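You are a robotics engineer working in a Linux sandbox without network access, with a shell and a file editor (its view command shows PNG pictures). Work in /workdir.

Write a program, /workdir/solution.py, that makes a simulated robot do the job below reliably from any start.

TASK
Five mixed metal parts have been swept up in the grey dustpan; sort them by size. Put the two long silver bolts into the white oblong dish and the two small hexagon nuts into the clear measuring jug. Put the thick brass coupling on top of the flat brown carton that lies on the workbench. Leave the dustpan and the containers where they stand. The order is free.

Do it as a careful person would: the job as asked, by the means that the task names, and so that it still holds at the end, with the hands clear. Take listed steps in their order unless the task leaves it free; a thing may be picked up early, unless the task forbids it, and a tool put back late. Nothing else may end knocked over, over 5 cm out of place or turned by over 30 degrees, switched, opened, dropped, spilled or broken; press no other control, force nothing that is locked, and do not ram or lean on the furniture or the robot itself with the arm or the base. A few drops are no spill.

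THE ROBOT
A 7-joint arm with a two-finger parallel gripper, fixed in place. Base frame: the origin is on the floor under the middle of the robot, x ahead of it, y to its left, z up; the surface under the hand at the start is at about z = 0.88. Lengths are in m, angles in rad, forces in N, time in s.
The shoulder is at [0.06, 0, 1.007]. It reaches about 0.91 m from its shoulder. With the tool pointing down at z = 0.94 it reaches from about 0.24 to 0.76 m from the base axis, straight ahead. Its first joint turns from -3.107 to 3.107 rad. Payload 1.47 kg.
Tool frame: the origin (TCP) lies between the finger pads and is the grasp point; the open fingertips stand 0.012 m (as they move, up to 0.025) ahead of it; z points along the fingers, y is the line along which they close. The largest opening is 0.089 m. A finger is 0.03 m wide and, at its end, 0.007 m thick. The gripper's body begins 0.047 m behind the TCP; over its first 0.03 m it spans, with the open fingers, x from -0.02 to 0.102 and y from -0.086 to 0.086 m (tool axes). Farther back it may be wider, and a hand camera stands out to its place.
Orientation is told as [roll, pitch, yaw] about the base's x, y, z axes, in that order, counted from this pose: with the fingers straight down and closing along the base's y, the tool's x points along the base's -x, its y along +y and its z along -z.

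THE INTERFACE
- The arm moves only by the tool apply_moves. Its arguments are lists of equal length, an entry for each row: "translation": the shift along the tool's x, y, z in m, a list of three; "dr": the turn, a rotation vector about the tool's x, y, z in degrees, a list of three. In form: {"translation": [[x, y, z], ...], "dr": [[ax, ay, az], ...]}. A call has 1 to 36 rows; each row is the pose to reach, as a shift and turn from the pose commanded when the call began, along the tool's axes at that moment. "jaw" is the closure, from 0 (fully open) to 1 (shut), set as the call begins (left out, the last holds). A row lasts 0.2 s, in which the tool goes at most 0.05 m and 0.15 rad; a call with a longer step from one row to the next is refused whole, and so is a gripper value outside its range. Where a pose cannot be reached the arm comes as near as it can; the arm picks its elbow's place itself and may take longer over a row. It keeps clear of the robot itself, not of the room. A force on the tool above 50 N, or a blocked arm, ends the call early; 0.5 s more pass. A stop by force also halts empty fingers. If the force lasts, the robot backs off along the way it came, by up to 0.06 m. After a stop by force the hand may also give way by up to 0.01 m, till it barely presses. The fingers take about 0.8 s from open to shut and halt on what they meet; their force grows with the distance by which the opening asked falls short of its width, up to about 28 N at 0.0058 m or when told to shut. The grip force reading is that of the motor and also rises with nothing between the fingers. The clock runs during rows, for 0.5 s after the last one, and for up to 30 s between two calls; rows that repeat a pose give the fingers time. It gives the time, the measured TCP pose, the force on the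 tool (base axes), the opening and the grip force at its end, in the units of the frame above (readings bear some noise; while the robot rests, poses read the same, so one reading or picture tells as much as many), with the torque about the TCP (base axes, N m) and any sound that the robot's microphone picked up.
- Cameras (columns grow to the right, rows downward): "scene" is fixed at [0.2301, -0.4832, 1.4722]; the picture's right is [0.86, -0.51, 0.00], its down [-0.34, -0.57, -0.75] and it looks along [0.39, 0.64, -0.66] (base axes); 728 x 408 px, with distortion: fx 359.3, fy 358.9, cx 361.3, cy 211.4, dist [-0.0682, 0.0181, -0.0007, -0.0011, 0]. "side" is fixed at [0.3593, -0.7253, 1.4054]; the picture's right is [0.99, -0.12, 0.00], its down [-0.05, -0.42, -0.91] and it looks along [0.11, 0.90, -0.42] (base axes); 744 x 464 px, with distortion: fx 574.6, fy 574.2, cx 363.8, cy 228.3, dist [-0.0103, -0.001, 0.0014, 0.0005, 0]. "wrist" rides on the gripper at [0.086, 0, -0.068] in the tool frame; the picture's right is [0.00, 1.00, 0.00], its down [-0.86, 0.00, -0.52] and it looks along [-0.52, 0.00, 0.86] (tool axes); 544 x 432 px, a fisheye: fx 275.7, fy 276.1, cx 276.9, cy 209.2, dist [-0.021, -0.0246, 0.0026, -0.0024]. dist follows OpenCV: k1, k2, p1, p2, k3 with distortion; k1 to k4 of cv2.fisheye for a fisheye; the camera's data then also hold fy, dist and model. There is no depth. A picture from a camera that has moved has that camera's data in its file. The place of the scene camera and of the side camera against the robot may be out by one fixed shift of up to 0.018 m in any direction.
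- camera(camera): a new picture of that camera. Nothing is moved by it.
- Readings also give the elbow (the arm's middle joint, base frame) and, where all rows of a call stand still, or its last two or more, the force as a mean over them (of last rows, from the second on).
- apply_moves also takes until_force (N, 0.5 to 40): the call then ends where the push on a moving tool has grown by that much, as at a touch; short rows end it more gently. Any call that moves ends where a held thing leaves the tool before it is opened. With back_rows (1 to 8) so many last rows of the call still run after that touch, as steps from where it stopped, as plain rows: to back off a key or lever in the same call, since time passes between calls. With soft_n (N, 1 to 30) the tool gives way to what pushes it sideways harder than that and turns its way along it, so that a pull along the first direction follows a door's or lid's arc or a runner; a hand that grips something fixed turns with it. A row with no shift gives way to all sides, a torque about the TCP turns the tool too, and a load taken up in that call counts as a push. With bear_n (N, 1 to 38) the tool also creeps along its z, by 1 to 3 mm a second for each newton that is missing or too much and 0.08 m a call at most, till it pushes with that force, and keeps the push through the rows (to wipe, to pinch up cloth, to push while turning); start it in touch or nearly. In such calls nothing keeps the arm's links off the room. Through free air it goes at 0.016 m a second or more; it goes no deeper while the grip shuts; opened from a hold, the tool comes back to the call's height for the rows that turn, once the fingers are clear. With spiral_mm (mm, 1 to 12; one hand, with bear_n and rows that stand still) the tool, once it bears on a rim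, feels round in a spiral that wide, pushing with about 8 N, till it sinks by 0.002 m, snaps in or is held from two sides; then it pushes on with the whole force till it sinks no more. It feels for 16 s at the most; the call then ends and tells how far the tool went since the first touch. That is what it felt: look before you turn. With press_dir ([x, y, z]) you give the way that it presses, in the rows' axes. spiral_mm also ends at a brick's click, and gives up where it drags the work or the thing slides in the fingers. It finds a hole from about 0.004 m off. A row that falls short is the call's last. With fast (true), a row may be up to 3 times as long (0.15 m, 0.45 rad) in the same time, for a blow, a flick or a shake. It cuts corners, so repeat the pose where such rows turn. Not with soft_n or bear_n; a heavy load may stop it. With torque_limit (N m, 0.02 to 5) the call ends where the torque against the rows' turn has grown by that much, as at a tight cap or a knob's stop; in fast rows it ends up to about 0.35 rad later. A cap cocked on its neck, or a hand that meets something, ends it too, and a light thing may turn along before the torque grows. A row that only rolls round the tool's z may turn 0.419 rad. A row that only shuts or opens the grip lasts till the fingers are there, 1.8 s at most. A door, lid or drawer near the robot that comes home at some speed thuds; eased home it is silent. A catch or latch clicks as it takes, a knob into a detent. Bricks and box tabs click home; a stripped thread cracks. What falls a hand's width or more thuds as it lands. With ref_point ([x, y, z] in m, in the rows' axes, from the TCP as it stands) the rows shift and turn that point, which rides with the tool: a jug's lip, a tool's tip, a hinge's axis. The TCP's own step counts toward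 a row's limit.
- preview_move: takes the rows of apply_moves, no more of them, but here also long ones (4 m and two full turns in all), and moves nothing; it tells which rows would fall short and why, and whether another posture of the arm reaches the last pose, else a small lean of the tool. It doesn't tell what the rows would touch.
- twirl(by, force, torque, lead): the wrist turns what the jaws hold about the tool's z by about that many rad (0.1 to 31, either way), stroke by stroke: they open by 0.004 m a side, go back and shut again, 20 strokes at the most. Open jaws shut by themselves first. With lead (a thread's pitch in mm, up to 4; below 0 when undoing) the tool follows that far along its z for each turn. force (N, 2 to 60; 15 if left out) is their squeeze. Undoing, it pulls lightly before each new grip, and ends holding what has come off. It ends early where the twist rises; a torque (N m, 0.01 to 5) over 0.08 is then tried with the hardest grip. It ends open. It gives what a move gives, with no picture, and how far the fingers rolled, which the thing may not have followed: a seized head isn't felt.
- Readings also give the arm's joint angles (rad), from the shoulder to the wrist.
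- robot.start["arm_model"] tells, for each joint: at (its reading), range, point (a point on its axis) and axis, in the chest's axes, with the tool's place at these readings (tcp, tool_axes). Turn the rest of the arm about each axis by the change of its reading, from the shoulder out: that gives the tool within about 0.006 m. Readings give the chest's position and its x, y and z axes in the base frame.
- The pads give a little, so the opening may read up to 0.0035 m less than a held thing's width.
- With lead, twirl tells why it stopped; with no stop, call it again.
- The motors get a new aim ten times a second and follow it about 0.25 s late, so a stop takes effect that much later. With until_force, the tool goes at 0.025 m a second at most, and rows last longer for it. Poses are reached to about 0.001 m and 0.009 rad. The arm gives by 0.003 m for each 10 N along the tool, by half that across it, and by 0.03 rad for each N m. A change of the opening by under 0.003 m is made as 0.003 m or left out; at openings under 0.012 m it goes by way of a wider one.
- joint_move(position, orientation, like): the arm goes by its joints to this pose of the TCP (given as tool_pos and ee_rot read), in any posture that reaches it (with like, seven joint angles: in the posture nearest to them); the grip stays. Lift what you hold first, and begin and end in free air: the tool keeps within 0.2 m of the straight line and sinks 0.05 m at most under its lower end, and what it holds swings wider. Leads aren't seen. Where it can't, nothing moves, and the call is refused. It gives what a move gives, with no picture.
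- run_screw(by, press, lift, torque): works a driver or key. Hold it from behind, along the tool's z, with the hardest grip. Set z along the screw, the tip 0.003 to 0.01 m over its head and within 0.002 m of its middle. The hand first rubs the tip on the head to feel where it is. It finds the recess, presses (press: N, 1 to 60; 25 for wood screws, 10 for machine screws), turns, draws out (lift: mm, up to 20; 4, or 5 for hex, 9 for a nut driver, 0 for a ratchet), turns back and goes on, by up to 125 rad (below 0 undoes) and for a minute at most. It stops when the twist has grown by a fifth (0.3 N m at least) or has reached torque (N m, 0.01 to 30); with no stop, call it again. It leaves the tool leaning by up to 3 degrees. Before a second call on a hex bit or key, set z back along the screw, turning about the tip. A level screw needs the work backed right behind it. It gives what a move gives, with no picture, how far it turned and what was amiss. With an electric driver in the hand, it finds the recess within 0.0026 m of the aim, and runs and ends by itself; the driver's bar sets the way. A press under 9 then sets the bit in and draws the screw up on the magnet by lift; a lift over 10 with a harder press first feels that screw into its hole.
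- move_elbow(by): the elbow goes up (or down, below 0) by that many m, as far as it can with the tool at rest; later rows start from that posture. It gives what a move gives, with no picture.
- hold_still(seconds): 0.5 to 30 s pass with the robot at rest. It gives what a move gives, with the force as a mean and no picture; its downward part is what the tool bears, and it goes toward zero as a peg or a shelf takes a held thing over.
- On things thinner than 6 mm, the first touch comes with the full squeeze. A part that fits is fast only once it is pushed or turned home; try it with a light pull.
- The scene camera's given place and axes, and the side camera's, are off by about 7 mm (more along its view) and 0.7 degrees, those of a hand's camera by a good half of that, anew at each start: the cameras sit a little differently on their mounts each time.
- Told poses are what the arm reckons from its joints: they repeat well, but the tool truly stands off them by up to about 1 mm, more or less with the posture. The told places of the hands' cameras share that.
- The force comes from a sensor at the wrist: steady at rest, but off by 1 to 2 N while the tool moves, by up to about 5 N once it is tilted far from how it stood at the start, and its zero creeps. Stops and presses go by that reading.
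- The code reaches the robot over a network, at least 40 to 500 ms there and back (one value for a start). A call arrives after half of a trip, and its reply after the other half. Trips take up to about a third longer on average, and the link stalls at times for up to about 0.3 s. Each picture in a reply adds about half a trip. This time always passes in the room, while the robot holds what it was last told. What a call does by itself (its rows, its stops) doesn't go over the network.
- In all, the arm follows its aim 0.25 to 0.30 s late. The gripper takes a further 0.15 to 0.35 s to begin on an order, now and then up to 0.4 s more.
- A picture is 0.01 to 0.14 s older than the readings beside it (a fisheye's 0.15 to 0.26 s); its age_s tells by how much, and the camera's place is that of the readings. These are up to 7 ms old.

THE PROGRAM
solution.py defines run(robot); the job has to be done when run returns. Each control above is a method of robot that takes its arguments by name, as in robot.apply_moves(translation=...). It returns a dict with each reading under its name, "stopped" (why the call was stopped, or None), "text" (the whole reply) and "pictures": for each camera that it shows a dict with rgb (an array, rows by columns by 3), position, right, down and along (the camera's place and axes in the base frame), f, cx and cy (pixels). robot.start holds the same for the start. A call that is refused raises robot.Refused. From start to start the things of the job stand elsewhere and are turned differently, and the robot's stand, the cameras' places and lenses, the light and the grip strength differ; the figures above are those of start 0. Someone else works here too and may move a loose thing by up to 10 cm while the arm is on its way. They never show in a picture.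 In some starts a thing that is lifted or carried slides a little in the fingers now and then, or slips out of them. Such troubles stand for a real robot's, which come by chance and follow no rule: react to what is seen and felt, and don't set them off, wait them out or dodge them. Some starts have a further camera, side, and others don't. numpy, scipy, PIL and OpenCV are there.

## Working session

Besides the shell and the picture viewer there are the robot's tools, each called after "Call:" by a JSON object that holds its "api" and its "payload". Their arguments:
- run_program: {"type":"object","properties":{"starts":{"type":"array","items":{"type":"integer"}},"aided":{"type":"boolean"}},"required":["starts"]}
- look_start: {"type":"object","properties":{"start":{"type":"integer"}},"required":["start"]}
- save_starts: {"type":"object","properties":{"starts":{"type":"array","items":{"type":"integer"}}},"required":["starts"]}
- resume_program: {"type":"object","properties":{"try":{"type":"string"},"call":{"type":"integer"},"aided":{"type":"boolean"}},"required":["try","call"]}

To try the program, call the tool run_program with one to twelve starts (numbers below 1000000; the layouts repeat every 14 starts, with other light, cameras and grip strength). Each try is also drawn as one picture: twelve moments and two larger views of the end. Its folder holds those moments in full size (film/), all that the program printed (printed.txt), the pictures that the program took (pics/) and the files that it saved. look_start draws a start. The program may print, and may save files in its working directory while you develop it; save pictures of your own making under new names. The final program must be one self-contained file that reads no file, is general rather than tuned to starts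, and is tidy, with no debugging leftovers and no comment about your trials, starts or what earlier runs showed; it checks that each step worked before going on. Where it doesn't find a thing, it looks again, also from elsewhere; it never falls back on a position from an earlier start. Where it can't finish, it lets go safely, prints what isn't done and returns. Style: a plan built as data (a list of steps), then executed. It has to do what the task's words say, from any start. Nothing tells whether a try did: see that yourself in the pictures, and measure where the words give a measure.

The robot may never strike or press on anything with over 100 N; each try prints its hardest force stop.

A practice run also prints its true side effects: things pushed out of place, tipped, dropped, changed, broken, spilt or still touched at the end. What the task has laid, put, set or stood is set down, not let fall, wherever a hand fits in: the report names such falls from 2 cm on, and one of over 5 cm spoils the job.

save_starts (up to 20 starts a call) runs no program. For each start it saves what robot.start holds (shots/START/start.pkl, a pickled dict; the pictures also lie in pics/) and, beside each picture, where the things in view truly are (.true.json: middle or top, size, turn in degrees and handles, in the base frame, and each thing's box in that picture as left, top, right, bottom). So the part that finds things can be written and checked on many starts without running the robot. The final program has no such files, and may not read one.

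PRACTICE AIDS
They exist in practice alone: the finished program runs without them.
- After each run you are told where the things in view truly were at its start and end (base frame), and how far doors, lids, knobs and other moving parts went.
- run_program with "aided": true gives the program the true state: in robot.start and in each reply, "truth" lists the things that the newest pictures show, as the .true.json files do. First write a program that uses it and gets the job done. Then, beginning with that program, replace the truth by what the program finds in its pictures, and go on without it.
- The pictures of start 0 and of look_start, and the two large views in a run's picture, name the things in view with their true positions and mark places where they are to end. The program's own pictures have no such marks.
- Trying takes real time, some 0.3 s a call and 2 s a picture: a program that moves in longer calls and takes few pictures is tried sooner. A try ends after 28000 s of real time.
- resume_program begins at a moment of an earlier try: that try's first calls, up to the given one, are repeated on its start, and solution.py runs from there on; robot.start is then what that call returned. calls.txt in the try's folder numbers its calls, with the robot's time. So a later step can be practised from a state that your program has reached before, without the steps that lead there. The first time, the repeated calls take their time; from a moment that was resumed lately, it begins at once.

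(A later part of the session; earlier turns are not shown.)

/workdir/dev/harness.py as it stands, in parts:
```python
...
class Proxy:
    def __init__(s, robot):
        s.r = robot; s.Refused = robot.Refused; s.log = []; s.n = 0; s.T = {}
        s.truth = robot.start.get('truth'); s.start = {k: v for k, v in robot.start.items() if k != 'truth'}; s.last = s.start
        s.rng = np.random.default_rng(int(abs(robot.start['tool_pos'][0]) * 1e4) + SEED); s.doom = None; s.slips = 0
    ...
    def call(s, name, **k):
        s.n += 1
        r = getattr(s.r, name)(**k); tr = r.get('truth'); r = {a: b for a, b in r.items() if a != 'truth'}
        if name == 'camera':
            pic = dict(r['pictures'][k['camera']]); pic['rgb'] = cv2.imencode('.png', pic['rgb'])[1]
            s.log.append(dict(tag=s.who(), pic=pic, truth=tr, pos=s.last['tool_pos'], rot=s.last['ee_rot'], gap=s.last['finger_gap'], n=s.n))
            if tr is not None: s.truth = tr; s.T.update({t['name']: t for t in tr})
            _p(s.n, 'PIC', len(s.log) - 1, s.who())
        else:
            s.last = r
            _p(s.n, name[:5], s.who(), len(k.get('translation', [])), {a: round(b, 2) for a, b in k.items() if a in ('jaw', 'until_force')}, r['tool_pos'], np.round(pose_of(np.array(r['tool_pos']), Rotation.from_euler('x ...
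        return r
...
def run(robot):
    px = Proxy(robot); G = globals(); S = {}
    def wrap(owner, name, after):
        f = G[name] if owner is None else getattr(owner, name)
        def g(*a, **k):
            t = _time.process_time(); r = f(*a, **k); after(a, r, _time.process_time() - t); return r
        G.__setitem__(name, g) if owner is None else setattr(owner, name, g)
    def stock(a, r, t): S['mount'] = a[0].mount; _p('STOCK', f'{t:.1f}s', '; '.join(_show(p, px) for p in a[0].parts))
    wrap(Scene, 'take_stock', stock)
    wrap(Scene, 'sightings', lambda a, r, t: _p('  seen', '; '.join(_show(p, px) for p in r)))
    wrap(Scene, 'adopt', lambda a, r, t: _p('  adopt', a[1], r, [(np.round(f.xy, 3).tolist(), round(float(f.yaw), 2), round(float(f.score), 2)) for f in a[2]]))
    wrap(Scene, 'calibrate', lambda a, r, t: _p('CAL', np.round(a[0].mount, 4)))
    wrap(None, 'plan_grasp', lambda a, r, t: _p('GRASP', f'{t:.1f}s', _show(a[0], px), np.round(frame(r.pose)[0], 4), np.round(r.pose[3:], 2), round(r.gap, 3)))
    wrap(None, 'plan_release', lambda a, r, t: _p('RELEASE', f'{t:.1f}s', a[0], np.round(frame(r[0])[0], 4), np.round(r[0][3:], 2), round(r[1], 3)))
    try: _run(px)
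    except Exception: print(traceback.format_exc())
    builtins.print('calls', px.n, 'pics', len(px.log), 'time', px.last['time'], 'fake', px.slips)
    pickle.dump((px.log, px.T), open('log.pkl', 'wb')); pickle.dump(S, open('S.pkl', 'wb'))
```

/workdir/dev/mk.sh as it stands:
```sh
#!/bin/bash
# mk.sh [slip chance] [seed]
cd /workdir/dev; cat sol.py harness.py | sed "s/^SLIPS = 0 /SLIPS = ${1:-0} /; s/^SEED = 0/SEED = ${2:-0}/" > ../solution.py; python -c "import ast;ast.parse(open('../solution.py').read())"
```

```bash
cd /workdir/runs/009_start0; cut -c1-260 log.txt
```

```text
1 joint overview<survey 0 {} [0.4041, -0.2407, 1.2998] [ 3.14  0.52 -0.  ]  [0.1, 0.4, 0.3] 0.0888 3.6
2 PIC 0 snap<overview<survey
3 joint overview<survey 0 {} [0.466, 0.1097, 1.3003] [ 3.14  0.52 -0.  ]  [0.5, 0.1, -0.3] 0.0888 6.2
4 PIC 1 snap<overview<survey
5 joint overview<survey 0 {} [0.2383, 0.3799, 1.3004] [3.14 0.52 0.  ]  [0.2, 0.0, -0.4] 0.0888 9.5
6 PIC 2 snap<overview<survey
  adopt pan True [([0.677, -0.365], 3.06, 0.0), ([0.368, 0.095], 4.73, 0.66), ([0.13, 0.196], 1.61, 0.38)]
7 apply travel<look<look_around 18 {} [0.3689, 0.096, 1.1096] [ 4.71  0.   -0.  ]  [-0.1, 0.0, -0.1] 0.0888 17.4
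8 PIC 3 snap<look<look_around
9 apply travel<look<look_around 16 {} [0.3678, 0.0944, 1.11] [ 3.14  0.   -0.  ]  [-0.1, -0.1, -0.1] 0.0888 22.0
10 PIC 4 snap<look<look_around
11 apply travel<look<look_around 16 {} [0.3679, 0.0949, 1.1103] [ 1.57  0.   -0.  ]  [-0.1, 0.0, 0.0] 0.0888 26.5
12 PIC 5 snap<look<look_around
  adopt pan True [([0.368, 0.095], 4.72, 0.68), ([0.371, 0.096], 4.72, 0.87), ([0.373, 0.092], 4.72, 0.85)]
  seen coupling@pan[0.339 0.065] y1.60 s0.87 e5; nut@pan[0.389 0.068] y0.00 s0.96 e2; nut@pan[0.358 0.139] y0.00 s0.96 e3; bolt@pan[0.429 0.117] y1.52 s0.85 e3; bolt@pan[0.308 0.122] y1.60 s0.84 e4
  seen coupling@pan[0.337 0.072] y1.60 s0.86 e4; nut@pan[0.39  0.071] y0.00 s0.97 e2; nut@pan[0.359 0.142] y0.00 s0.96 e3; bolt@pan[0.431 0.122] y1.60 s0.83 e2; bolt@pan[0.308 0.122] y1.68 s0.76 e4
  seen coupling@pan[0.341 0.071] y1.60 s0.90 e1; nut@pan[0.361 0.142] y0.00 s0.96 e2; nut@pan[0.392 0.071] y0.00 s0.92 e2; bolt@pan[0.432 0.12 ] y1.60 s0.86 e1; bolt@pan[0.311 0.124] y1.68 s0.82 e4
CAL [ 0.0015 -0.0005  0.      0.001   0.0009  0.0001]
  adopt carton True [([0.758, -0.479], 0.02, 0.5), ([0.5, 0.53], 3.14, 0.92), ([0.505, 0.53], 3.14, 0.93)]
  adopt dish True [([0.669, 0.145], 0.82, 0.79), ([0.671, 0.143], 0.83, 0.82), ([0.677, 0.14], 0.8, 0.5)]
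  adopt jug True [([0.567, -0.203], 4.9, 0.85), ([0.567, -0.21], 4.96, 0.75), ([0.293, 0.266], 0.72, 0.39)]
  adopt pan True [([0.37, 0.096], 4.72, 0.7), ([0.373, 0.095], 4.72, 0.88), ([0.371, 0.09], 4.72, 0.86)]
  seen coupling@pan[0.341 0.067] y1.60 s0.87 e3; nut@pan[0.391 0.07 ] y0.00 s0.96 e0; nut@pan[0.36  0.141] y0.00 s0.96 e2; bolt@pan[0.431 0.118] y1.52 s0.86 e2; bolt@pan[0.309 0.123] y1.60 s0.84 e4
  seen coupling@pan[0.339 0.071] y1.60 s0.86 e2; nut@pan[0.391 0.07 ] y0.00 s0.98 e0; nut@pan[0.36  0.141] y0.00 s0.96 e2; bolt@pan[0.432 0.12 ] y1.60 s0.84 e1; bolt@pan[0.309 0.124] y1.68 s0.76 e5
  seen coupling@pan[0.339 0.07 ] y1.60 s0.90 e2; nut@pan[0.359 0.14 ] y0.00 s0.95 e2; nut@pan[0.39  0.069] y0.00 s0.91 e1; bolt@pan[0.431 0.119] y1.60 s0.86 e1; bolt@pan[0.309 0.122] y1.60 s0.85 e3
STOCK 3.6s coupling@pan[0.34 0.07] y1.60 s0.90 e1; nut@pan[0.391 0.07 ] y0.00 s0.98 e0; nut@pan[0.36  0.141] y0.00 s0.96 e1; bolt@pan[0.432 0.119] y1.52 s0.86 e1; bolt@pan[0.309 0.123] y1.60 s0.85 e4
GRASP 0.0s coupling@pan[0.34 0.07] y1.60 s0.90 e1 [0.3399 0.0696 0.9091] [4.5 0.  0. ] 0.051
13 apply aim<pick<execute 1 {'jaw': 0.43} [0.3679, 0.0953, 1.1102] [1.57 0.   0.  ]  [0.0, 0.0, -0.1] 0.0508 38.5
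14 apply travel<aim<pick 26 {} [0.3399, 0.0699, 1.0094] [ 4.5 -0.  -0. ]  [-0.1, 0.0, 0.0] 0.0508 44.5
15 PIC 6 snap<aim<pick
  seen coupling@pan[0.341 0.067] y1.44 s0.87 e3; nut@pan[0.392 0.07 ] y0.00 s0.99 e1
GRASP 0.0s coupling@pan[0.341 0.067] y1.44 s0.87 e3 [0.3409 0.0666 0.9091] [4.35 0.   0.  ] 0.051
16 apply travel<pick<execute 5 {} [0.3405, 0.0667, 1.0089] [4.35 0.   0.  ]  [-0.1, 0.1, -0.1] 0.0508 47.1
17 apply pick<execute 15 {'until_force': 5} [0.3403, 0.0659, 0.9336] [ 4.35 -0.    0.  ]  [-0.1, 0.3, 0.0] 0.0508 51.0
18 apply pick<execute 9 {'until_force': 3} [0.3409, 0.0668, 0.9091] [ 4.35 -0.    0.  ]  [0.0, -0.3, 0.2] 0.0508 53.6
19 apply pick<execute 1 {'jaw': 1.0} [0.3414, 0.0672, 0.9095] [ 4.35 -0.01 -0.  ]  [-0.2, -0.2, 0.1] 0.0308 55.5
RELEASE 0.1s carton [0.4147 0.4708 0.9542] [3.79 0.   0.  ] 0.0
20 apply travel<set_down<execute 31 {} [0.4128, 0.4705, 1.041] [ 3.79  0.01 -0.  ]  [0.0, 0.1, -0.9] 0.0308 62.7
21 PIC 7 snap<set_down<execute
  adopt carton True [([0.505, 0.53], 0.0, 0.59)]
RELEASE 0.0s carton [0.4146 0.4711 0.9542] [3.79 0.   0.  ] 0.0
22 apply travel<set_down<execute 4 {} [0.4148, 0.4707, 1.0398] [ 3.79 -0.   -0.  ]  [-0.3, -0.1, -0.8] 0.0308 65.0
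23 apply lower<set_down<execute 12 {'until_force': 4} [0.4145, 0.4711, 0.9841] [ 3.78  0.   -0.  ]  [-0.2, 0.2, -0.5] 0.0308 68.2
24 apply lower<set_down<execute 28 {'until_force': 2.5} [0.4147, 0.4712, 0.9552] [3.78 0.   0.  ] stopped in row 22: the force on the tool changed by as much  [0.0, -0.1, 0.1] 0.0308 73.6
25 apply lower<set_down<execute 1 {} [0.4148, 0.4713, 0.9569] [3.78 0.   0.  ]  [-0.1, -0.3, -1.1] 0.0308 74.6
26 apply set_down<execute 1 {'jaw': 0.5} [0.4149, 0.4714, 0.957] [ 3.78 -0.01 -0.  ]  [-0.1, 0.0, -0.1] 0.0448 76.1
27 apply travel<look<confirm 8 {} [0.3921, 0.3937, 1.1096] [ 3.79  0.15 -0.  ]  [0.0, 0.0, -0.3] 0.0448 78.5
28 PIC 8 snap<look<confirm
  seen coupling@carton[0.416 0.476] y1.60 s0.71 e3
GRASP 0.0s bolt@pan[0.432 0.119] y1.52 s0.86 e1 [0.4315 0.1193 0.91  ] [4.35 0.   0.  ] 0.032
29 apply aim<pick<execute 1 {'jaw': 0.64} [0.3923, 0.3939, 1.1093] [ 3.79  0.15 -0.  ]  [0.1, 0.1, 0.0] 0.0316 82.1
30 apply travel<aim<pick 13 {} [0.43, 0.1199, 1.0087] [4.35 0.   0.  ]  [0.2, 0.1, 0.0] 0.0316 85.6
31 PIC 9 snap<aim<pick
  seen bolt@pan[0.431 0.119] y1.60 s0.85 e1
GRASP 0.0s bolt@pan[0.431 0.119] y1.60 s0.85 e1 [0.4305 0.1193 0.91  ] [4.43 0.   0.  ] 0.032
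32 apply travel<pick<execute 4 {} [0.4313, 0.1195, 1.0103] [4.43 0.   0.  ]  [-0.2, 0.2, -0.1] 0.0316 88.0
33 apply pick<execute 16 {'until_force': 5} [0.4301, 0.1184, 0.9351] [4.43 0.   0.  ]  [0.0, 0.1, -0.1] 0.0316 92.0
34 apply pick<execute 9 {'until_force': 3} [0.4305, 0.1195, 0.9098] [4.44 0.   0.  ]  [-0.2, -0.1, 0.0] 0.0316 94.7
35 apply pick<execute 1 {'jaw': 1.0} [0.4304, 0.1195, 0.91] [4.44 0.   0.  ]  [0.0, 0.1, 0.0] 0.0096 96.2
RELEASE 1.6s dish [0.6159 0.1015 0.909 ] [5.36 0.   0.  ] 0.0
36 apply travel<set_down<execute 16 {} [0.496, 0.1195, 0.9948] [ 4.76  0.   -0.  ] stopped in row 8: the held thing left the tool; the commande [-0.4, 0.0, 0.1] 0.0 100.6
PRINT bolt: the part slipped from the fingers
37 apply travel<look<look_around 7 {} [0.4959, 0.1196, 1.1101] [4.71 0.   0.  ]  [0.0, 0.0, -0.2] 0.0 102.9
38 PIC 10 snap<look<look_around
39 apply travel<look<look_around 16 {} [0.4957, 0.1189, 1.1096] [ 3.14 -0.01  0.  ]  [-0.1, 0.0, 0.0] 0.0 107.5
40 PIC 11 snap<look<look_around
41 apply travel<look<look_around 16 {} [0.4965, 0.1193, 1.1101] [ 1.57 -0.   -0.  ]  [0.0, 0.2, -0.1] 0.0 112.1
42 PIC 12 snap<look<look_around
  adopt pan True [([0.373, 0.096], 4.72, 0.69), ([0.373, 0.095], 4.73, 0.63), ([0.373, 0.09], 4.72, 0.74)]
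  adopt dish True [([0.672, 0.144], 0.82, 0.66), ([0.672, 0.144], 0.83, 0.49), ([0.672, 0.141], 0.83, 0.81)]
  seen nut@pan[0.358 0.14 ] y0.00 s0.98 e3; nut@pan[0.389 0.069] y0.00 s0.96 e2; nutE@pan[0.482 0.104] y0.00 s0.83 e97; nutE@pan[0.481 0.144] y0.00 s0.81 e117
  seen nut@pan[0.359 0.14 ] y0.00 s0.96 e2; nut@pan[0.391 0.069] y0.00 s0.79 e1
  seen nut@pan[0.358 0.139] y0.00 s0.96 e3; nut@pan[0.389 0.068] y0.00 s0.96 e3
STOCK 4.0s coupling@carton[0.416 0.476] y1.60 s0.71 e3; nut@pan[0.358 0.14 ] y0.00 s0.98 e3; nut@pan[0.39  0.069] y0.00 s0.96 e2; bolt@pan[0.309 0.123] y1.60 s0.85 e4
GRASP 0.0s bolt@pan[0.309 0.123] y1.60 s0.85 e4 [0.3092 0.1233 0.91  ] [4.28 0.   0.  ] 0.032
43 apply aim<pick<execute 1 {'jaw': 0.64} [0.4965, 0.1194, 1.1101] [ 1.57 -0.   -0.  ]  [0.0, 0.2, -0.1] 0.032 118.2
44 apply travel<aim<pick 27 {} [0.3092, 0.1233, 1.0095] [ 4.29 -0.   -0.  ]  [-0.2, 0.0, -0.2] 0.032 124.4
45 PIC 13 snap<aim<pick
  seen nut@pan[0.362 0.14 ] y0.00 s0.99 e1; bolt@pan[0.311 0.12 ] y1.60 s0.88 e0
GRASP 0.0s bolt@pan[0.311 0.12 ] y1.60 s0.88 e0 [0.3112 0.1203 0.91  ] [4.29 0.   0.  ] 0.032
46 apply travel<pick<execute 4 {} [0.3113, 0.1197, 1.0106] [4.29 0.01 0.  ]  [0.0, 0.2, -0.4] 0.032 126.7
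47 apply pick<execute 16 {'until_force': 5} [0.311, 0.12, 0.9347] [ 4.3 -0.  -0. ]  [0.1, 0.0, 0.0] 0.032 130.8
48 apply pick<execute 9 {'until_force': 3} [0.3112, 0.1209, 0.91] [4.3 0.  0. ]  [-0.1, 0.0, -0.1] 0.032 133.4
49 apply pick<execute 1 {'jaw': 1.0} [0.3112, 0.1209, 0.9101] [4.3 0.  0. ]  [-0.1, 0.3, -0.2] 0.0096 135.1
RELEASE 1.6s dish [0.6171 0.1003 0.909 ] [5.36 0.   0.  ] 0.0
50 apply travel<set_down<execute 22 {} [0.6167, 0.0992, 1.0394] [ 5.36 -0.   -0.  ]  [0.0, 0.1, -0.4] 0.0096 141.9
51 PIC 14 snap<set_down<execute
  adopt dish True [([0.668, 0.143], 0.82, 0.67)]
RELEASE 1.3s dish [0.6121 0.1024 0.909 ] [5.34 0.   0.  ] 0.0
52 apply travel<set_down<execute 4 {} [0.6128, 0.1028, 1.0401] [ 5.34 -0.    0.01]  [0.2, 0.1, -0.6] 0.0096 145.4
53 apply lower<set_down<execute 21 {'until_force': 4} [0.6121, 0.1015, 0.9393] [ 5.35  0.   -0.  ]  [-0.1, 0.4, -0.6] 0.0096 150.4
54 apply lower<set_down<execute 29 {'until_force': 2.5} [0.6127, 0.1027, 0.9105] [ 5.35  0.   -0.  ] stopped in row 23: the force on the tool changed by as much  [-0.3, 0.0, 0.0] 0.0096 155.8
55 apply lower<set_down<execute 1 {} [0.6119, 0.1018, 0.9124] [ 5.35  0.   -0.  ]  [-0.1, 0.4, -0.6] 0.0096 156.8
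56 apply set_down<execute 1 {'jaw': 0.73} [0.612, 0.1017, 0.9125] [ 5.35  0.   -0.  ]  [0.0, 0.4, 0.0] 0.0232 158.3
57 apply travel<look<confirm 8 {} [0.6145, 0.0641, 1.1105] [5.35 0.15 0.  ]  [0.1, 0.4, -0.3] 0.0232 160.7
58 PIC 15 snap<look<confirm
  seen bolt@dish[0.61  0.105] y2.40 s0.93 e5
59 apply travel<look<look_around 9 {} [0.4959, 0.12, 1.1093] [4.71 0.   0.  ]  [-0.1, 0.3, 0.1] 0.0232 164.7
60 PIC 16 snap<look<look_around
61 apply travel<look<look_around 16 {} [0.4965, 0.1198, 1.1098] [ 3.14 -0.    0.  ]  [-0.3, 0.2, -0.2] 0.0232 169.2
62 PIC 17 snap<look<look_around
63 apply travel<look<look_around 16 {} [0.4961, 0.1188, 1.1107] [1.58 0.   0.  ]  [-0.2, 0.3, -0.2] 0.0232 173.8
64 PIC 18 snap<look<look_around
  adopt pan True [([0.371, 0.096], 4.72, 0.67), ([0.365, 0.095], 4.7, 0.58), ([0.374, 0.09], 4.72, 0.55)]
  adopt dish True [([0.671, 0.143], 0.82, 0.65), ([0.672, 0.143], 0.83, 0.5), ([0.671, 0.14], 0.83, 0.8)]
  seen nut@pan[0.358 0.14 ] y0.00 s0.98 e3; nut@pan[0.389 0.069] y0.00 s0.97 e2; nutE@pan[0.482 0.106] y0.00 s0.85 e98; nutE@pan[0.481 0.144] y0.00 s0.82 e117
  seen nut@pan[0.39  0.069] y0.00 s0.87 e1; bolt@dish[0.618 0.098] y2.40 s0.97 e6
  seen nut@pan[0.359 0.139] y0.00 s0.96 e2; nut@pan[0.389 0.068] y0.00 s0.96 e3; bolt@dish[0.617 0.098] y2.40 s0.96 e5
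STOCK 3.7s coupling@carton[0.416 0.476] y1.60 s0.71 e3; nut@pan[0.358 0.14 ] y0.00 s0.98 e3; nut@pan[0.389 0.069] y0.00 s0.97 e2; bolt@dish[0.617 0.098] y2.40 s0.97 e5
65 apply travel<look<look_around 7 {} [0.3723, 0.091, 1.1104] [ 1.57 -0.   -0.  ]  [-0.3, 0.4, -0.2] 0.0232 180.3
66 PIC 19 snap<look<look_around
67 apply travel<look<look_around 16 {} [0.3732, 0.09, 1.1096] [3.14 0.   0.  ]  [-0.4, 0.4, -0.1] 0.0232 184.9
68 PIC 20 snap<look<look_around
69 apply travel<look<look_around 16 {} [0.3726, 0.0901, 1.1097] [ 4.71 -0.    0.  ]  [-0.1, 0.5, -0.2] 0.0232 189.4
70 PIC 21 snap<look<look_around
  adopt pan True [([0.371, 0.092], 4.72, 0.54), ([0.374, 0.095], 4.73, 0.85), ([0.37, 0.096], 4.7, 0.71)]
  seen nut@pan[0.36 0.14] y0.00 s0.96 e1; nut@pan[0.391 0.07 ] y0.00 s0.92 e0; bolt@pan[0.482 0.115] y1.60 s0.89 e5
  seen nut@pan[0.391 0.07 ] y0.00 s0.98 e0; nut@pan[0.361 0.141] y0.00 s0.96 e1; bolt@pan[0.481 0.122] y1.68 s0.68 e3
  seen nut@pan[0.391 0.07 ] y0.00 s0.97 e0; nut@pan[0.36  0.141] y0.00 s0.96 e2; bolt@pan[0.482 0.121] y1.60 s0.92 e1
STOCK 3.6s coupling@carton[0.416 0.476] y1.60 s0.71 e3; nut@pan[0.391 0.07 ] y0.00 s0.98 e0; nut@pan[0.36  0.141] y0.00 s0.96 e1; bolt@pan[0.481 0.12 ] y1.60 s0.92 e1; bolt@dish[0.617 0.098] y2.40 s0.97 e5
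GRASP 0.6s bolt@pan[0.481 0.12 ] y1.60 s0.92 e1 [0.4785 0.1145 0.91  ] [4.47 0.   0.  ] 0.026
71 apply aim<pick<execute 1 {'jaw': 0.71} [0.3726, 0.0902, 1.1097] [ 4.71 -0.   -0.  ]  [-0.2, 0.1, -0.2] 0.0264 195.7
72 apply travel<aim<pick 8 {} [0.4783, 0.1148, 1.0102] [4.47 0.   0.  ]  [-0.4, 0.2, -0.1] 0.0264 198.2
73 PIC 22 snap<aim<pick
  seen bolt@pan[0.479 0.121] y1.68 s0.74 e3
GRASP 0.7s bolt@pan[0.479 0.121] y1.68 s0.74 e3 [0.4775 0.1104 0.91  ] [4.56 0.   0.  ] 0.026
74 apply travel<pick<execute 4 {} [0.4775, 0.1104, 1.0104] [ 4.57 -0.   -0.  ]  [-0.1, 0.2, -0.3] 0.0264 201.4
75 apply pick<execute 16 {'until_force': 5} [0.4778, 0.1102, 0.9459] [ 4.56 -0.   -0.  ] stopped in row 16: the force on the tool changed by as much  [-0.7, -0.6, 1.0] 0.0264 205.4
PRINT bolt: the fingers met something beside the bolt
76 apply travel<look<look_around 7 {} [0.4775, 0.1102, 1.1099] [4.71 0.   0.01]  [-0.2, 0.1, -0.2] 0.0264 207.7
77 PIC 23 snap<look<look_around
78 apply travel<look<look_around 16 {} [0.4782, 0.1093, 1.1097] [ 3.14 -0.   -0.  ]  [-0.4, 0.1, 0.0] 0.0264 212.2
79 PIC 24 snap<look<look_around
80 apply travel<look<look_around 16 {} [0.4776, 0.1107, 1.1103] [ 1.57  0.   -0.  ]  [0.1, 0.5, 0.0] 0.0264 216.7
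81 PIC 25 snap<look<look_around
  adopt pan True [([0.371, 0.096], 4.72, 0.73), ([0.373, 0.095], 4.7, 0.65), ([0.374, 0.092], 4.72, 0.49)]
  adopt dish True [([0.671, 0.143], 0.82, 0.61), ([0.674, 0.141], 0.8, 0.45), ([0.672, 0.141], 0.83, 0.82)]
  seen nut@pan[0.389 0.069] y0.00 s0.96 e2; nut@pan[0.359 0.14 ] y0.00 s0.96 e2; bolt@pan[0.48  0.121] y1.68 s0.72 e3
  seen nut@pan[0.39  0.069] y0.00 s0.96 e1; nut@pan[0.36 0.14] y0.00 s0.86 e1; bolt@dish[0.618 0.099] y2.40 s0.89 e5
  seen nut@pan[0.39  0.069] y0.00 s0.96 e1; nut@pan[0.359 0.14 ] y0.00 s0.95 e2; bolt@dish[0.619 0.099] y2.40 s0.90 e6
STOCK 4.1s coupling@carton[0.416 0.476] y1.60 s0.71 e3; nut@pan[0.389 0.069] y0.00 s0.96 e2; nut@pan[0.359 0.14 ] y0.00 s0.96 e2; bolt@dish[0.618 0.099] y2.40 s0.90 e6
82 apply travel<look<look_around 7 {} [0.3709, 0.0954, 1.1099] [1.58 0.   0.  ]  [-0.2, 0.1, -0.1] 0.0264 223.6
83 PIC 26 snap<look<look_around
84 apply travel<look<look_around 16 {} [0.3717, 0.0972, 1.1099] [ 3.14 -0.    0.  ]  [-0.2, 0.2, 0.0] 0.0264 228.2
85 PIC 27 snap<look<look_around
86 apply travel<look<look_around 16 {} [0.3713, 0.096, 1.11] [ 4.71  0.   -0.  ]  [-0.3, 0.4, 0.0] 0.0264 232.7
87 PIC 28 snap<look<look_around
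  adopt pan True [([0.371, 0.09], 4.72, 0.54), ([0.373, 0.095], 4.7, 0.89), ([0.371, 0.096], 4.73, 0.72)]
  seen nut@pan[0.36 0.14] y0.00 s0.96 e1; nut@pan[0.391 0.069] y0.00 s0.95 e1; bolt@pan[0.482 0.118] y1.60 s0.91 e2
  seen nut@pan[0.391 0.07 ] y0.00 s0.97 e0; nut@pan[0.36 0.14] y0.00 s0.96 e1; bolt@pan[0.481 0.124] y1.68 s0.71 e4
  seen nut@pan[0.391 0.07 ] y0.00 s0.97 e0; nut@pan[0.36  0.141] y0.00 s0.96 e2; bolt@pan[0.482 0.118] y1.60 s0.92 e2
STOCK 3.9s coupling@carton[0.416 0.476] y1.60 s0.71 e3; nut@pan[0.391 0.07 ] y0.00 s0.97 e0; nut@pan[0.36  0.141] y0.00 s0.96 e1; bolt@pan[0.482 0.12 ] y1.60 s0.92 e0; bolt@dish[0.618 0.099] y2.40 s0.90 e6
GRASP 0.6s bolt@pan[0.482 0.12 ] y1.60 s0.92 e0 [0.4722 0.12   0.9082] [ 2.89  0.24 -0.06] 0.082
88 apply aim<pick<execute 1 {'jaw': 0.08} [0.3713, 0.096, 1.11] [ 4.71  0.   -0.  ]  [-0.4, 0.3, 0.0] 0.0824 239.9
89 apply travel<aim<pick 20 {} [0.4469, 0.1197, 1.0052] [ 2.88  0.24 -0.07]  [-0.2, 0.3, -0.1] 0.0824 244.8
90 PIC 29 snap<aim<pick
  seen nutE@pan[0.477 0.145] y0.00 s0.86 e114
GRASP 0.9s bolt@pan[0.482 0.12 ] y1.60 s0.92 e0 [0.4722 0.12   0.9082] [ 2.89  0.24 -0.06] 0.082
91 apply travel<pick<execute 4 {} [0.4479, 0.1191, 1.0054] [ 2.87  0.24 -0.07]  [-0.2, 0.1, -0.2] 0.0824 248.1
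92 apply pick<execute 16 {'until_force': 5} [0.466, 0.1195, 0.932] [ 2.88  0.24 -0.06]  [-0.3, 0.4, 0.0] 0.0824 252.2
93 apply pick<execute 9 {'until_force': 3} [0.4725, 0.1207, 0.9087] [ 2.89  0.24 -0.06]  [-0.8, 0.6, 0.3] 0.0824 254.9
94 apply pick<execute 1 {'jaw': 1.0} [0.4724, 0.1205, 0.9088] [ 2.89  0.24 -0.06]  [-0.1, 0.1, -0.2] 0.0576 257.1
RELEASE 7.7s dish [0.6772 0.1368 0.9107] [2.18 0.   0.  ] 0.0
95 apply travel<set_down<execute 17 {} [0.6765, 0.1369, 1.0395] [ 2.18  0.01 -0.  ]  [-0.4, 0.5, -0.7] 0.0576 269.1
96 PIC 30 snap<set_down<execute
  adopt dish True [([0.669, 0.14], 0.82, 0.6)]
RELEASE 7.0s dish [0.6884 0.1513 0.9116] [ 2.15  0.06 -0.  ] 0.0
97 apply travel<set_down<execute 4 {} [0.6815, 0.15, 1.0405] [ 2.14  0.05 -0.  ]  [-0.2, 0.3, -0.7] 0.0576 278.3
98 apply lower<set_down<execute 20 {'until_force': 4} [0.6883, 0.15, 0.9411] [2.16 0.06 0.01]  [-0.3, 0.4, -0.7] 0.0576 283.2
99 apply lower<set_down<execute 28 {'until_force': 2.5} [0.6882, 0.1514, 0.9121] [ 2.15  0.06 -0.  ] stopped in row 23: the force on the tool changed by as much  [-0.4, 0.4, -0.2] 0.0576 288.6
100 apply lower<set_down<execute 1 {} [0.6881, 0.1517, 0.914] [ 2.15  0.06 -0.  ]  [-0.4, 0.4, -0.6] 0.0576 289.7
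101 apply set_down<execute 1 {'jaw': 0.19} [0.6882, 0.1515, 0.9139] [ 2.15  0.06 -0.  ]  [-0.2, 0.2, -0.4] 0.0712 291.1
102 apply travel<look<confirm 9 {} [0.6189, 0.1765, 1.1104] [ 2.15  0.15 -0.  ]  [-0.3, 0.3, -0.4] 0.0712 293.8
103 PIC 31 snap<look<confirm
  seen bolt@dish[0.691 0.146] y0.88 s0.95 e4; bolt@dish[0.61  0.104] y2.40 s0.93 e4
GRASP 0.0s nut@pan[0.391 0.07 ] y0.00 s0.97 e2 [0.3912 0.07   0.91  ] [3.2 0.  0. ] 0.038
104 apply aim<pick<execute 1 {'jaw': 0.57} [0.619, 0.1765, 1.1104] [ 2.15  0.15 -0.  ]  [0.0, 0.2, -0.5] 0.038 297.3
105 apply travel<aim<pick 12 {} [0.3911, 0.0686, 1.01] [ 3.2  0.  -0. ]  [-0.3, 0.3, 0.0] 0.038 300.5
106 PIC 32 snap<aim<pick
  seen nut@pan[0.393 0.071] y0.00 s0.97 e1
GRASP 0.0s nut@pan[0.393 0.071] y0.00 s0.97 e1 [0.3932 0.071  0.91  ] [3.19 0.   0.  ] 0.038
107 apply travel<pick<execute 4 {} [0.3939, 0.0712, 1.0101] [ 3.19 -0.    0.  ]  [-0.4, 0.3, 0.0] 0.038 303.0
108 apply pick<execute 16 {'until_force': 5} [0.3928, 0.0711, 0.9348] [ 3.19  0.   -0.  ]  [-0.4, 0.4, -0.3] 0.038 307.0
109 apply pick<execute 9 {'until_force': 3} [0.3932, 0.0708, 0.9101] [ 3.2  0.  -0. ]  [-0.3, 0.5, -0.2] 0.038 309.7
110 apply pick<execute 1 {'jaw': 1.0} [0.3932, 0.0709, 0.9103] [ 3.2  0.  -0. ]  [-0.4, 0.4, -0.1] 0.0164 311.6
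RELEASE 0.9s jug [ 0.5673 -0.2033  0.994 ] [3.71 0.   0.  ] 0.084
111 apply travel<set_down<execute 26 {} [0.4036, 0.0642, 0.9801] [ 3.21  0.   -0.  ] stopped in row 5: the held thing left the tool; the commande [-0.3, 0.3, -0.5] 0.0 314.3
PRINT nut: the part slipped from the fingers
112 apply travel<look<look_around 15 {} [0.4033, 0.0638, 1.11] [ 4.71 -0.   -0.  ]  [-0.1, 0.3, -0.1] 0.0 318.1
113 PIC 33 snap<look<look_around
114 apply travel<look<look_around 16 {} [0.4036, 0.065, 1.1099] [ 3.14  0.   -0.  ]  [-0.1, 0.2, -0.1] 0.0 322.7
115 PIC 34 snap<look<look_around
116 apply travel<look<look_around 16 {} [0.4038, 0.0641, 1.1098] [ 1.57  0.   -0.  ]  [-0.3, 0.2, -0.3] 0.0 327.3
117 PIC 35 snap<look<look_around
  adopt pan True [([0.374, 0.096], 4.73, 0.54), ([0.377, 0.093], 4.73, 0.77), ([0.374, 0.092], 4.72, 0.53)]
  seen nut@pan[0.362 0.141] y0.00 s0.97 e2; nut@pan[0.393 0.071] y0.00 s0.96 e1
  seen nut@pan[0.394 0.071] y0.00 s0.96 e0; nut@pan[0.362 0.141] y0.00 s0.96 e2
  seen nut@pan[0.362 0.141] y0.00 s0.96 e2; nut@pan[0.393 0.071] y0.00 s0.95 e1
STOCK 5.9s coupling@carton[0.416 0.476] y1.60 s0.71 e3; nut@pan[0.362 0.141] y0.00 s0.97 e2; nut@pan[0.393 0.071] y0.00 s0.96 e1; bolt@dish[0.691 0.146] y0.88 s0.95 e4; bolt@dish[0.61  0.104] y2.40 s0.93 e4
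GRASP 0.0s nut@pan[0.362 0.141] y0.00 s0.97 e2 [0.3616 0.1412 0.91  ] [4.01 0.   0.  ] 0.038
118 apply aim<pick<execute 1 {'jaw': 0.57} [0.4039, 0.0641, 1.1098] [ 1.57  0.   -0.  ]  [-0.2, 0.2, -0.1] 0.038 335.4
119 apply travel<aim<pick 26 {} [0.3621, 0.1412, 1.0106] [ 4.01  0.   -0.  ]  [-0.2, 0.1, -0.2] 0.038 341.6
120 PIC 36 snap<aim<pick
  seen nut@pan[0.363 0.14 ] y0.00 s0.98 e0
GRASP 0.0s nut@pan[0.363 0.14 ] y0.00 s0.98 e0 [0.3626 0.1402 0.91  ] [4.02 0.   0.  ] 0.038
121 apply travel<pick<execute 4 {} [0.3624, 0.1397, 1.0107] [ 4.01 -0.    0.01]  [-0.3, 0.2, -0.3] 0.038 344.0
122 apply pick<execute 16 {'until_force': 5} [0.3624, 0.1409, 0.934] [4.02 0.   0.  ]  [-0.2, 0.3, -0.6] 0.038 348.1
123 apply pick<execute 9 {'until_force': 3} [0.3625, 0.1401, 0.9105] [4.01 0.   0.  ]  [-0.2, 0.3, 0.1] 0.038 350.8
124 apply pick<execute 1 {'jaw': 1.0} [0.3624, 0.1401, 0.9102] [4.01 0.   0.  ]  [-0.2, 0.4, 0.0] 0.0164 352.4
RELEASE 0.9s jug [ 0.5672 -0.2034  0.994 ] [3.71 0.   0.  ] 0.084
125 apply travel<set_down<execute 31 {} [0.5672, -0.2023, 1.0966] [ 3.71  0.01 -0.  ]  [-0.2, 0.3, -0.3] 0.0164 360.4
126 PIC 37 snap<set_down<execute
  adopt jug True [([0.569, -0.205], 4.97, 0.69)]
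RELEASE 1.0s jug [ 0.5687 -0.2049  0.994 ] [3.78 0.   0.  ] 0.084
127 apply travel<set_down<execute 4 {} [0.5695, -0.205, 1.0945] [ 3.78 -0.01 -0.  ]  [-0.3, 0.1, -0.2] 0.0164 363.8
128 apply lower<set_down<execute 15 {'until_force': 4} [0.5687, -0.2054, 1.0239] [3.78 0.   0.  ]  [-0.3, 0.2, -0.2] 0.0164 367.7
129 apply lower<set_down<execute 10 {'until_force': 2.5} [0.5687, -0.2047, 0.9945] [ 3.78  0.   -0.  ]  [-0.2, 0.1, 0.0] 0.0164 370.5
130 apply set_down<execute 1 {'jaw': 0.66} [0.5687, -0.2045, 0.9946] [ 3.78  0.   -0.  ]  [-0.3, 0.2, 0.0] 0.0304 372.0
131 apply travel<look<confirm 7 {} [0.489, -0.203, 1.1103] [3.78 0.15 0.  ]  [-0.1, 0.4, 0.1] 0.0304 374.3
132 PIC 38 snap<look<confirm
  seen nut@jug[ 0.576 -0.206] y0.00 s0.94 e1; nutE@jug[ 0.525 -0.19 ] y0.00 s0.81 e53
GRASP 0.0s nut@pan[0.393 0.071] y0.00 s0.96 e1 [0.3929 0.0712 0.91  ] [3.19 0.   0.  ] 0.038
133 apply aim<pick<execute 1 {'jaw': 0.57} [0.4891, -0.203, 1.1104] [3.78 0.15 0.01]  [0.1, 0.3, 0.0] 0.0376 377.0
134 apply travel<aim<pick 14 {} [0.3929, 0.0717, 1.0086] [ 3.19 -0.   -0.  ]  [-0.2, 0.3, 0.1] 0.0376 380.7
135 PIC 39 snap<aim<pick
  seen nut@pan[0.394 0.071] y0.00 s0.97 e0
GRASP 0.0s nut@pan[0.394 0.071] y0.00 s0.97 e0 [0.3939 0.0712 0.91  ] [3.19 0.   0.  ] 0.038
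136 apply travel<pick<execute 4 {} [0.3939, 0.0708, 1.0108] [ 3.2 -0.  -0. ]  [-0.4, 0.1, 0.1] 0.0376 383.1
137 apply pick<execute 16 {'until_force': 5} [0.3942, 0.0708, 0.9349] [3.19 0.   0.  ]  [-0.1, 0.2, -0.1] 0.0376 387.2
138 apply pick<execute 9 {'until_force': 3} [0.3941, 0.071, 0.91] [3.19 0.   0.  ]  [-0.1, 0.3, 0.2] 0.0376 389.8
139 apply pick<execute 1 {'jaw': 1.0} [0.394, 0.0712, 0.9101] [3.19 0.   0.  ]  [-0.3, 0.3, 0.1] 0.016 391.3
RELEASE 1.0s jug [ 0.569  -0.2048  0.994 ] [3.78 0.   0.  ] 0.084
140 apply travel<set_down<execute 26 {} [0.5693, -0.2029, 1.0958] [ 3.78  0.   -0.01]  [0.2, 0.2, -0.3] 0.016 398.5
141 PIC 40 snap<set_down<execute
  adopt jug True [([0.569, -0.203], 4.93, 0.68)]
RELEASE 0.9s jug [ 0.569  -0.2033  0.994 ] [3.74 0.   0.  ] 0.084
142 apply travel<set_down<execute 4 {} [0.5697, -0.2032, 1.0943] [ 3.74 -0.   -0.  ]  [-0.3, 0.1, 0.1] 0.016 401.8
143 apply lower<set_down<execute 15 {'until_force': 4} [0.569, -0.2034, 1.024] [ 3.74 -0.   -0.  ]  [-0.3, 0.2, 0.0] 0.016 405.7
144 apply lower<set_down<execute 11 {'until_force': 2.5} [0.5689, -0.2036, 0.9938] [ 3.74 -0.   -0.  ]  [-0.3, -0.1, -0.1] 0.016 408.7
145 apply set_down<execute 1 {'jaw': 0.66} [0.5689, -0.2033, 0.994] [ 3.74  0.   -0.  ]  [-0.2, 0.1, 0.1] 0.0304 410.4
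146 apply travel<look<confirm 7 {} [0.4889, -0.1995, 1.1104] [ 3.74  0.15 -0.  ]  [-0.1, 0.1, -0.1] 0.0304 412.6
147 PIC 41 snap<look<confirm
  seen nut@jug[ 0.58  -0.208] y0.00 s0.94 e1; nutE@jug[ 0.54  -0.187] y0.00 s0.89 e2; nutE@None[ 0.515 -0.175] y0.00 s0.84 e30
148 apply travel<look<look_around 22 {} [0.3764, 0.0928, 1.1113] [4.71 0.   0.  ]  [-0.2, 0.2, 0.0] 0.0304 419.6
149 PIC 42 snap<look<look_around
150 apply travel<look<look_around 16 {} [0.3768, 0.0929, 1.1099] [ 3.14 -0.   -0.  ]  [-0.3, 0.1, 0.2] 0.0304 424.2
151 PIC 43 snap<look<look_around
152 apply travel<look<look_around 16 {} [0.3781, 0.0932, 1.1104] [ 1.57 -0.    0.  ]  [-0.1, 0.0, -0.3] 0.0304 428.8
153 PIC 44 snap<look<look_around
  adopt pan True [([0.373, 0.096], 4.73, 0.72), ([0.376, 0.095], 4.73, 0.86), ([0.374, 0.092], 4.72, 0.54)]
  seen 
  seen 
  seen 
STOCK 5.6s coupling@carton[0.416 0.476] y1.60 s0.71 e3; nut@jug[ 0.58  -0.208] y0.00 s0.94 e1; bolt@dish[0.691 0.146] y0.88 s0.95 e4; bolt@dish[0.61  0.104] y2.40 s0.93 e4; nutE@jug[ 0.54  -0.187] y0.00 s0.89 e2
154 apply travel<stand_clear 17 {} [0.4432, 0.1131, 1.1998] [3.14 0.2  0.  ]  [0.1, -0.1, -0.2] 0.0304 439.2
PRINT all five parts are sorted
```

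View /workdir/runs/009_start0/film.png

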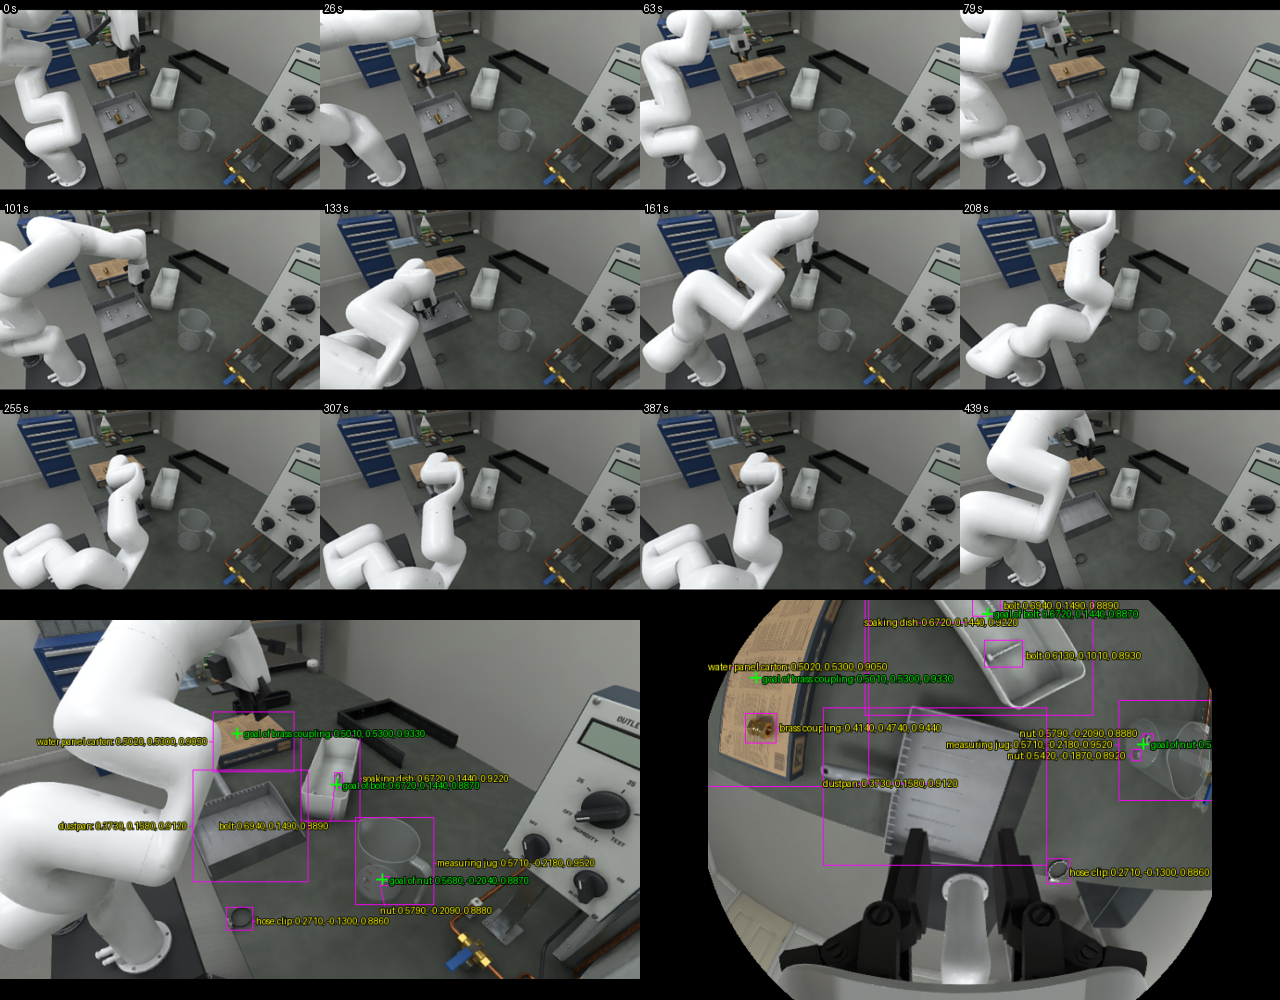

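```bash
cd /workdir/runs/009_start0; ls; head -c 900 calls.txt; cd ../../dev; python - <<'E'
s=open('harness.py').read()
s=s.replace("r['finger_gap'], r['time'])","r['finger_gap'], r['time'], 'J', r['joint angles'], 'EL', r['elbow'])")
s=s.replace("            s.last = r\n","            s.last = r; s.J.append([*r['joint angles'], *r['elbow'], s.n])\n").replace("s.n = 0;","s.n = 0; s.J = [];")
s=s.replace("pickle.dump(S, open","S['J'] = np.array(px.J); pickle.dump(S, open")
open('harness.py','w').write(s)
E
./mk.sh
```

```text
S.pkl
calls.txt
film
film.png
log.pkl
log.txt
pics
printed.txt
solution.py
1 3.6 s joint_move
2 3.9 s camera
3 6.2 s joint_move
4 6.5 s camera
5 9.5 s joint_move
6 9.8 s camera
7 17.4 s apply_moves
8 17.7 s camera
9 22.0 s apply_moves
10 22.3 s camera
11 26.5 s apply_moves
12 26.8 s camera
13 38.5 s apply_moves
14 44.5 s apply_moves
15 44.8 s camera
16 47.1 s apply_moves
17 51.0 s apply_moves
18 53.6 s apply_moves
19 55.5 s apply_moves
20 62.7 s apply_moves
21 63.0 s camera
22 65.0 s apply_moves
23 68.2 s apply_moves
24 73.6 s apply_moves
25 74.6 s apply_moves
26 76.1 s apply_moves
27 78.5 s apply_moves
28 78.8 s camera
29 82.1 s apply_moves
30 85.6 s apply_moves
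31 85.9 s camera
32 88.0 s apply_moves
33 92.0 s apply_moves
34 94.7 s apply_moves
35 96.2 s apply_moves
36 100.6 s apply_moves
37 102.9 s apply_moves
38 103.2 s camera
39 107.5 s apply_moves
40 107.9 s camera
41 112.1 s apply_moves
42 112.4 s camera
43 118.2 s apply_moves
44 124.4 s apply_moves
45 124
```

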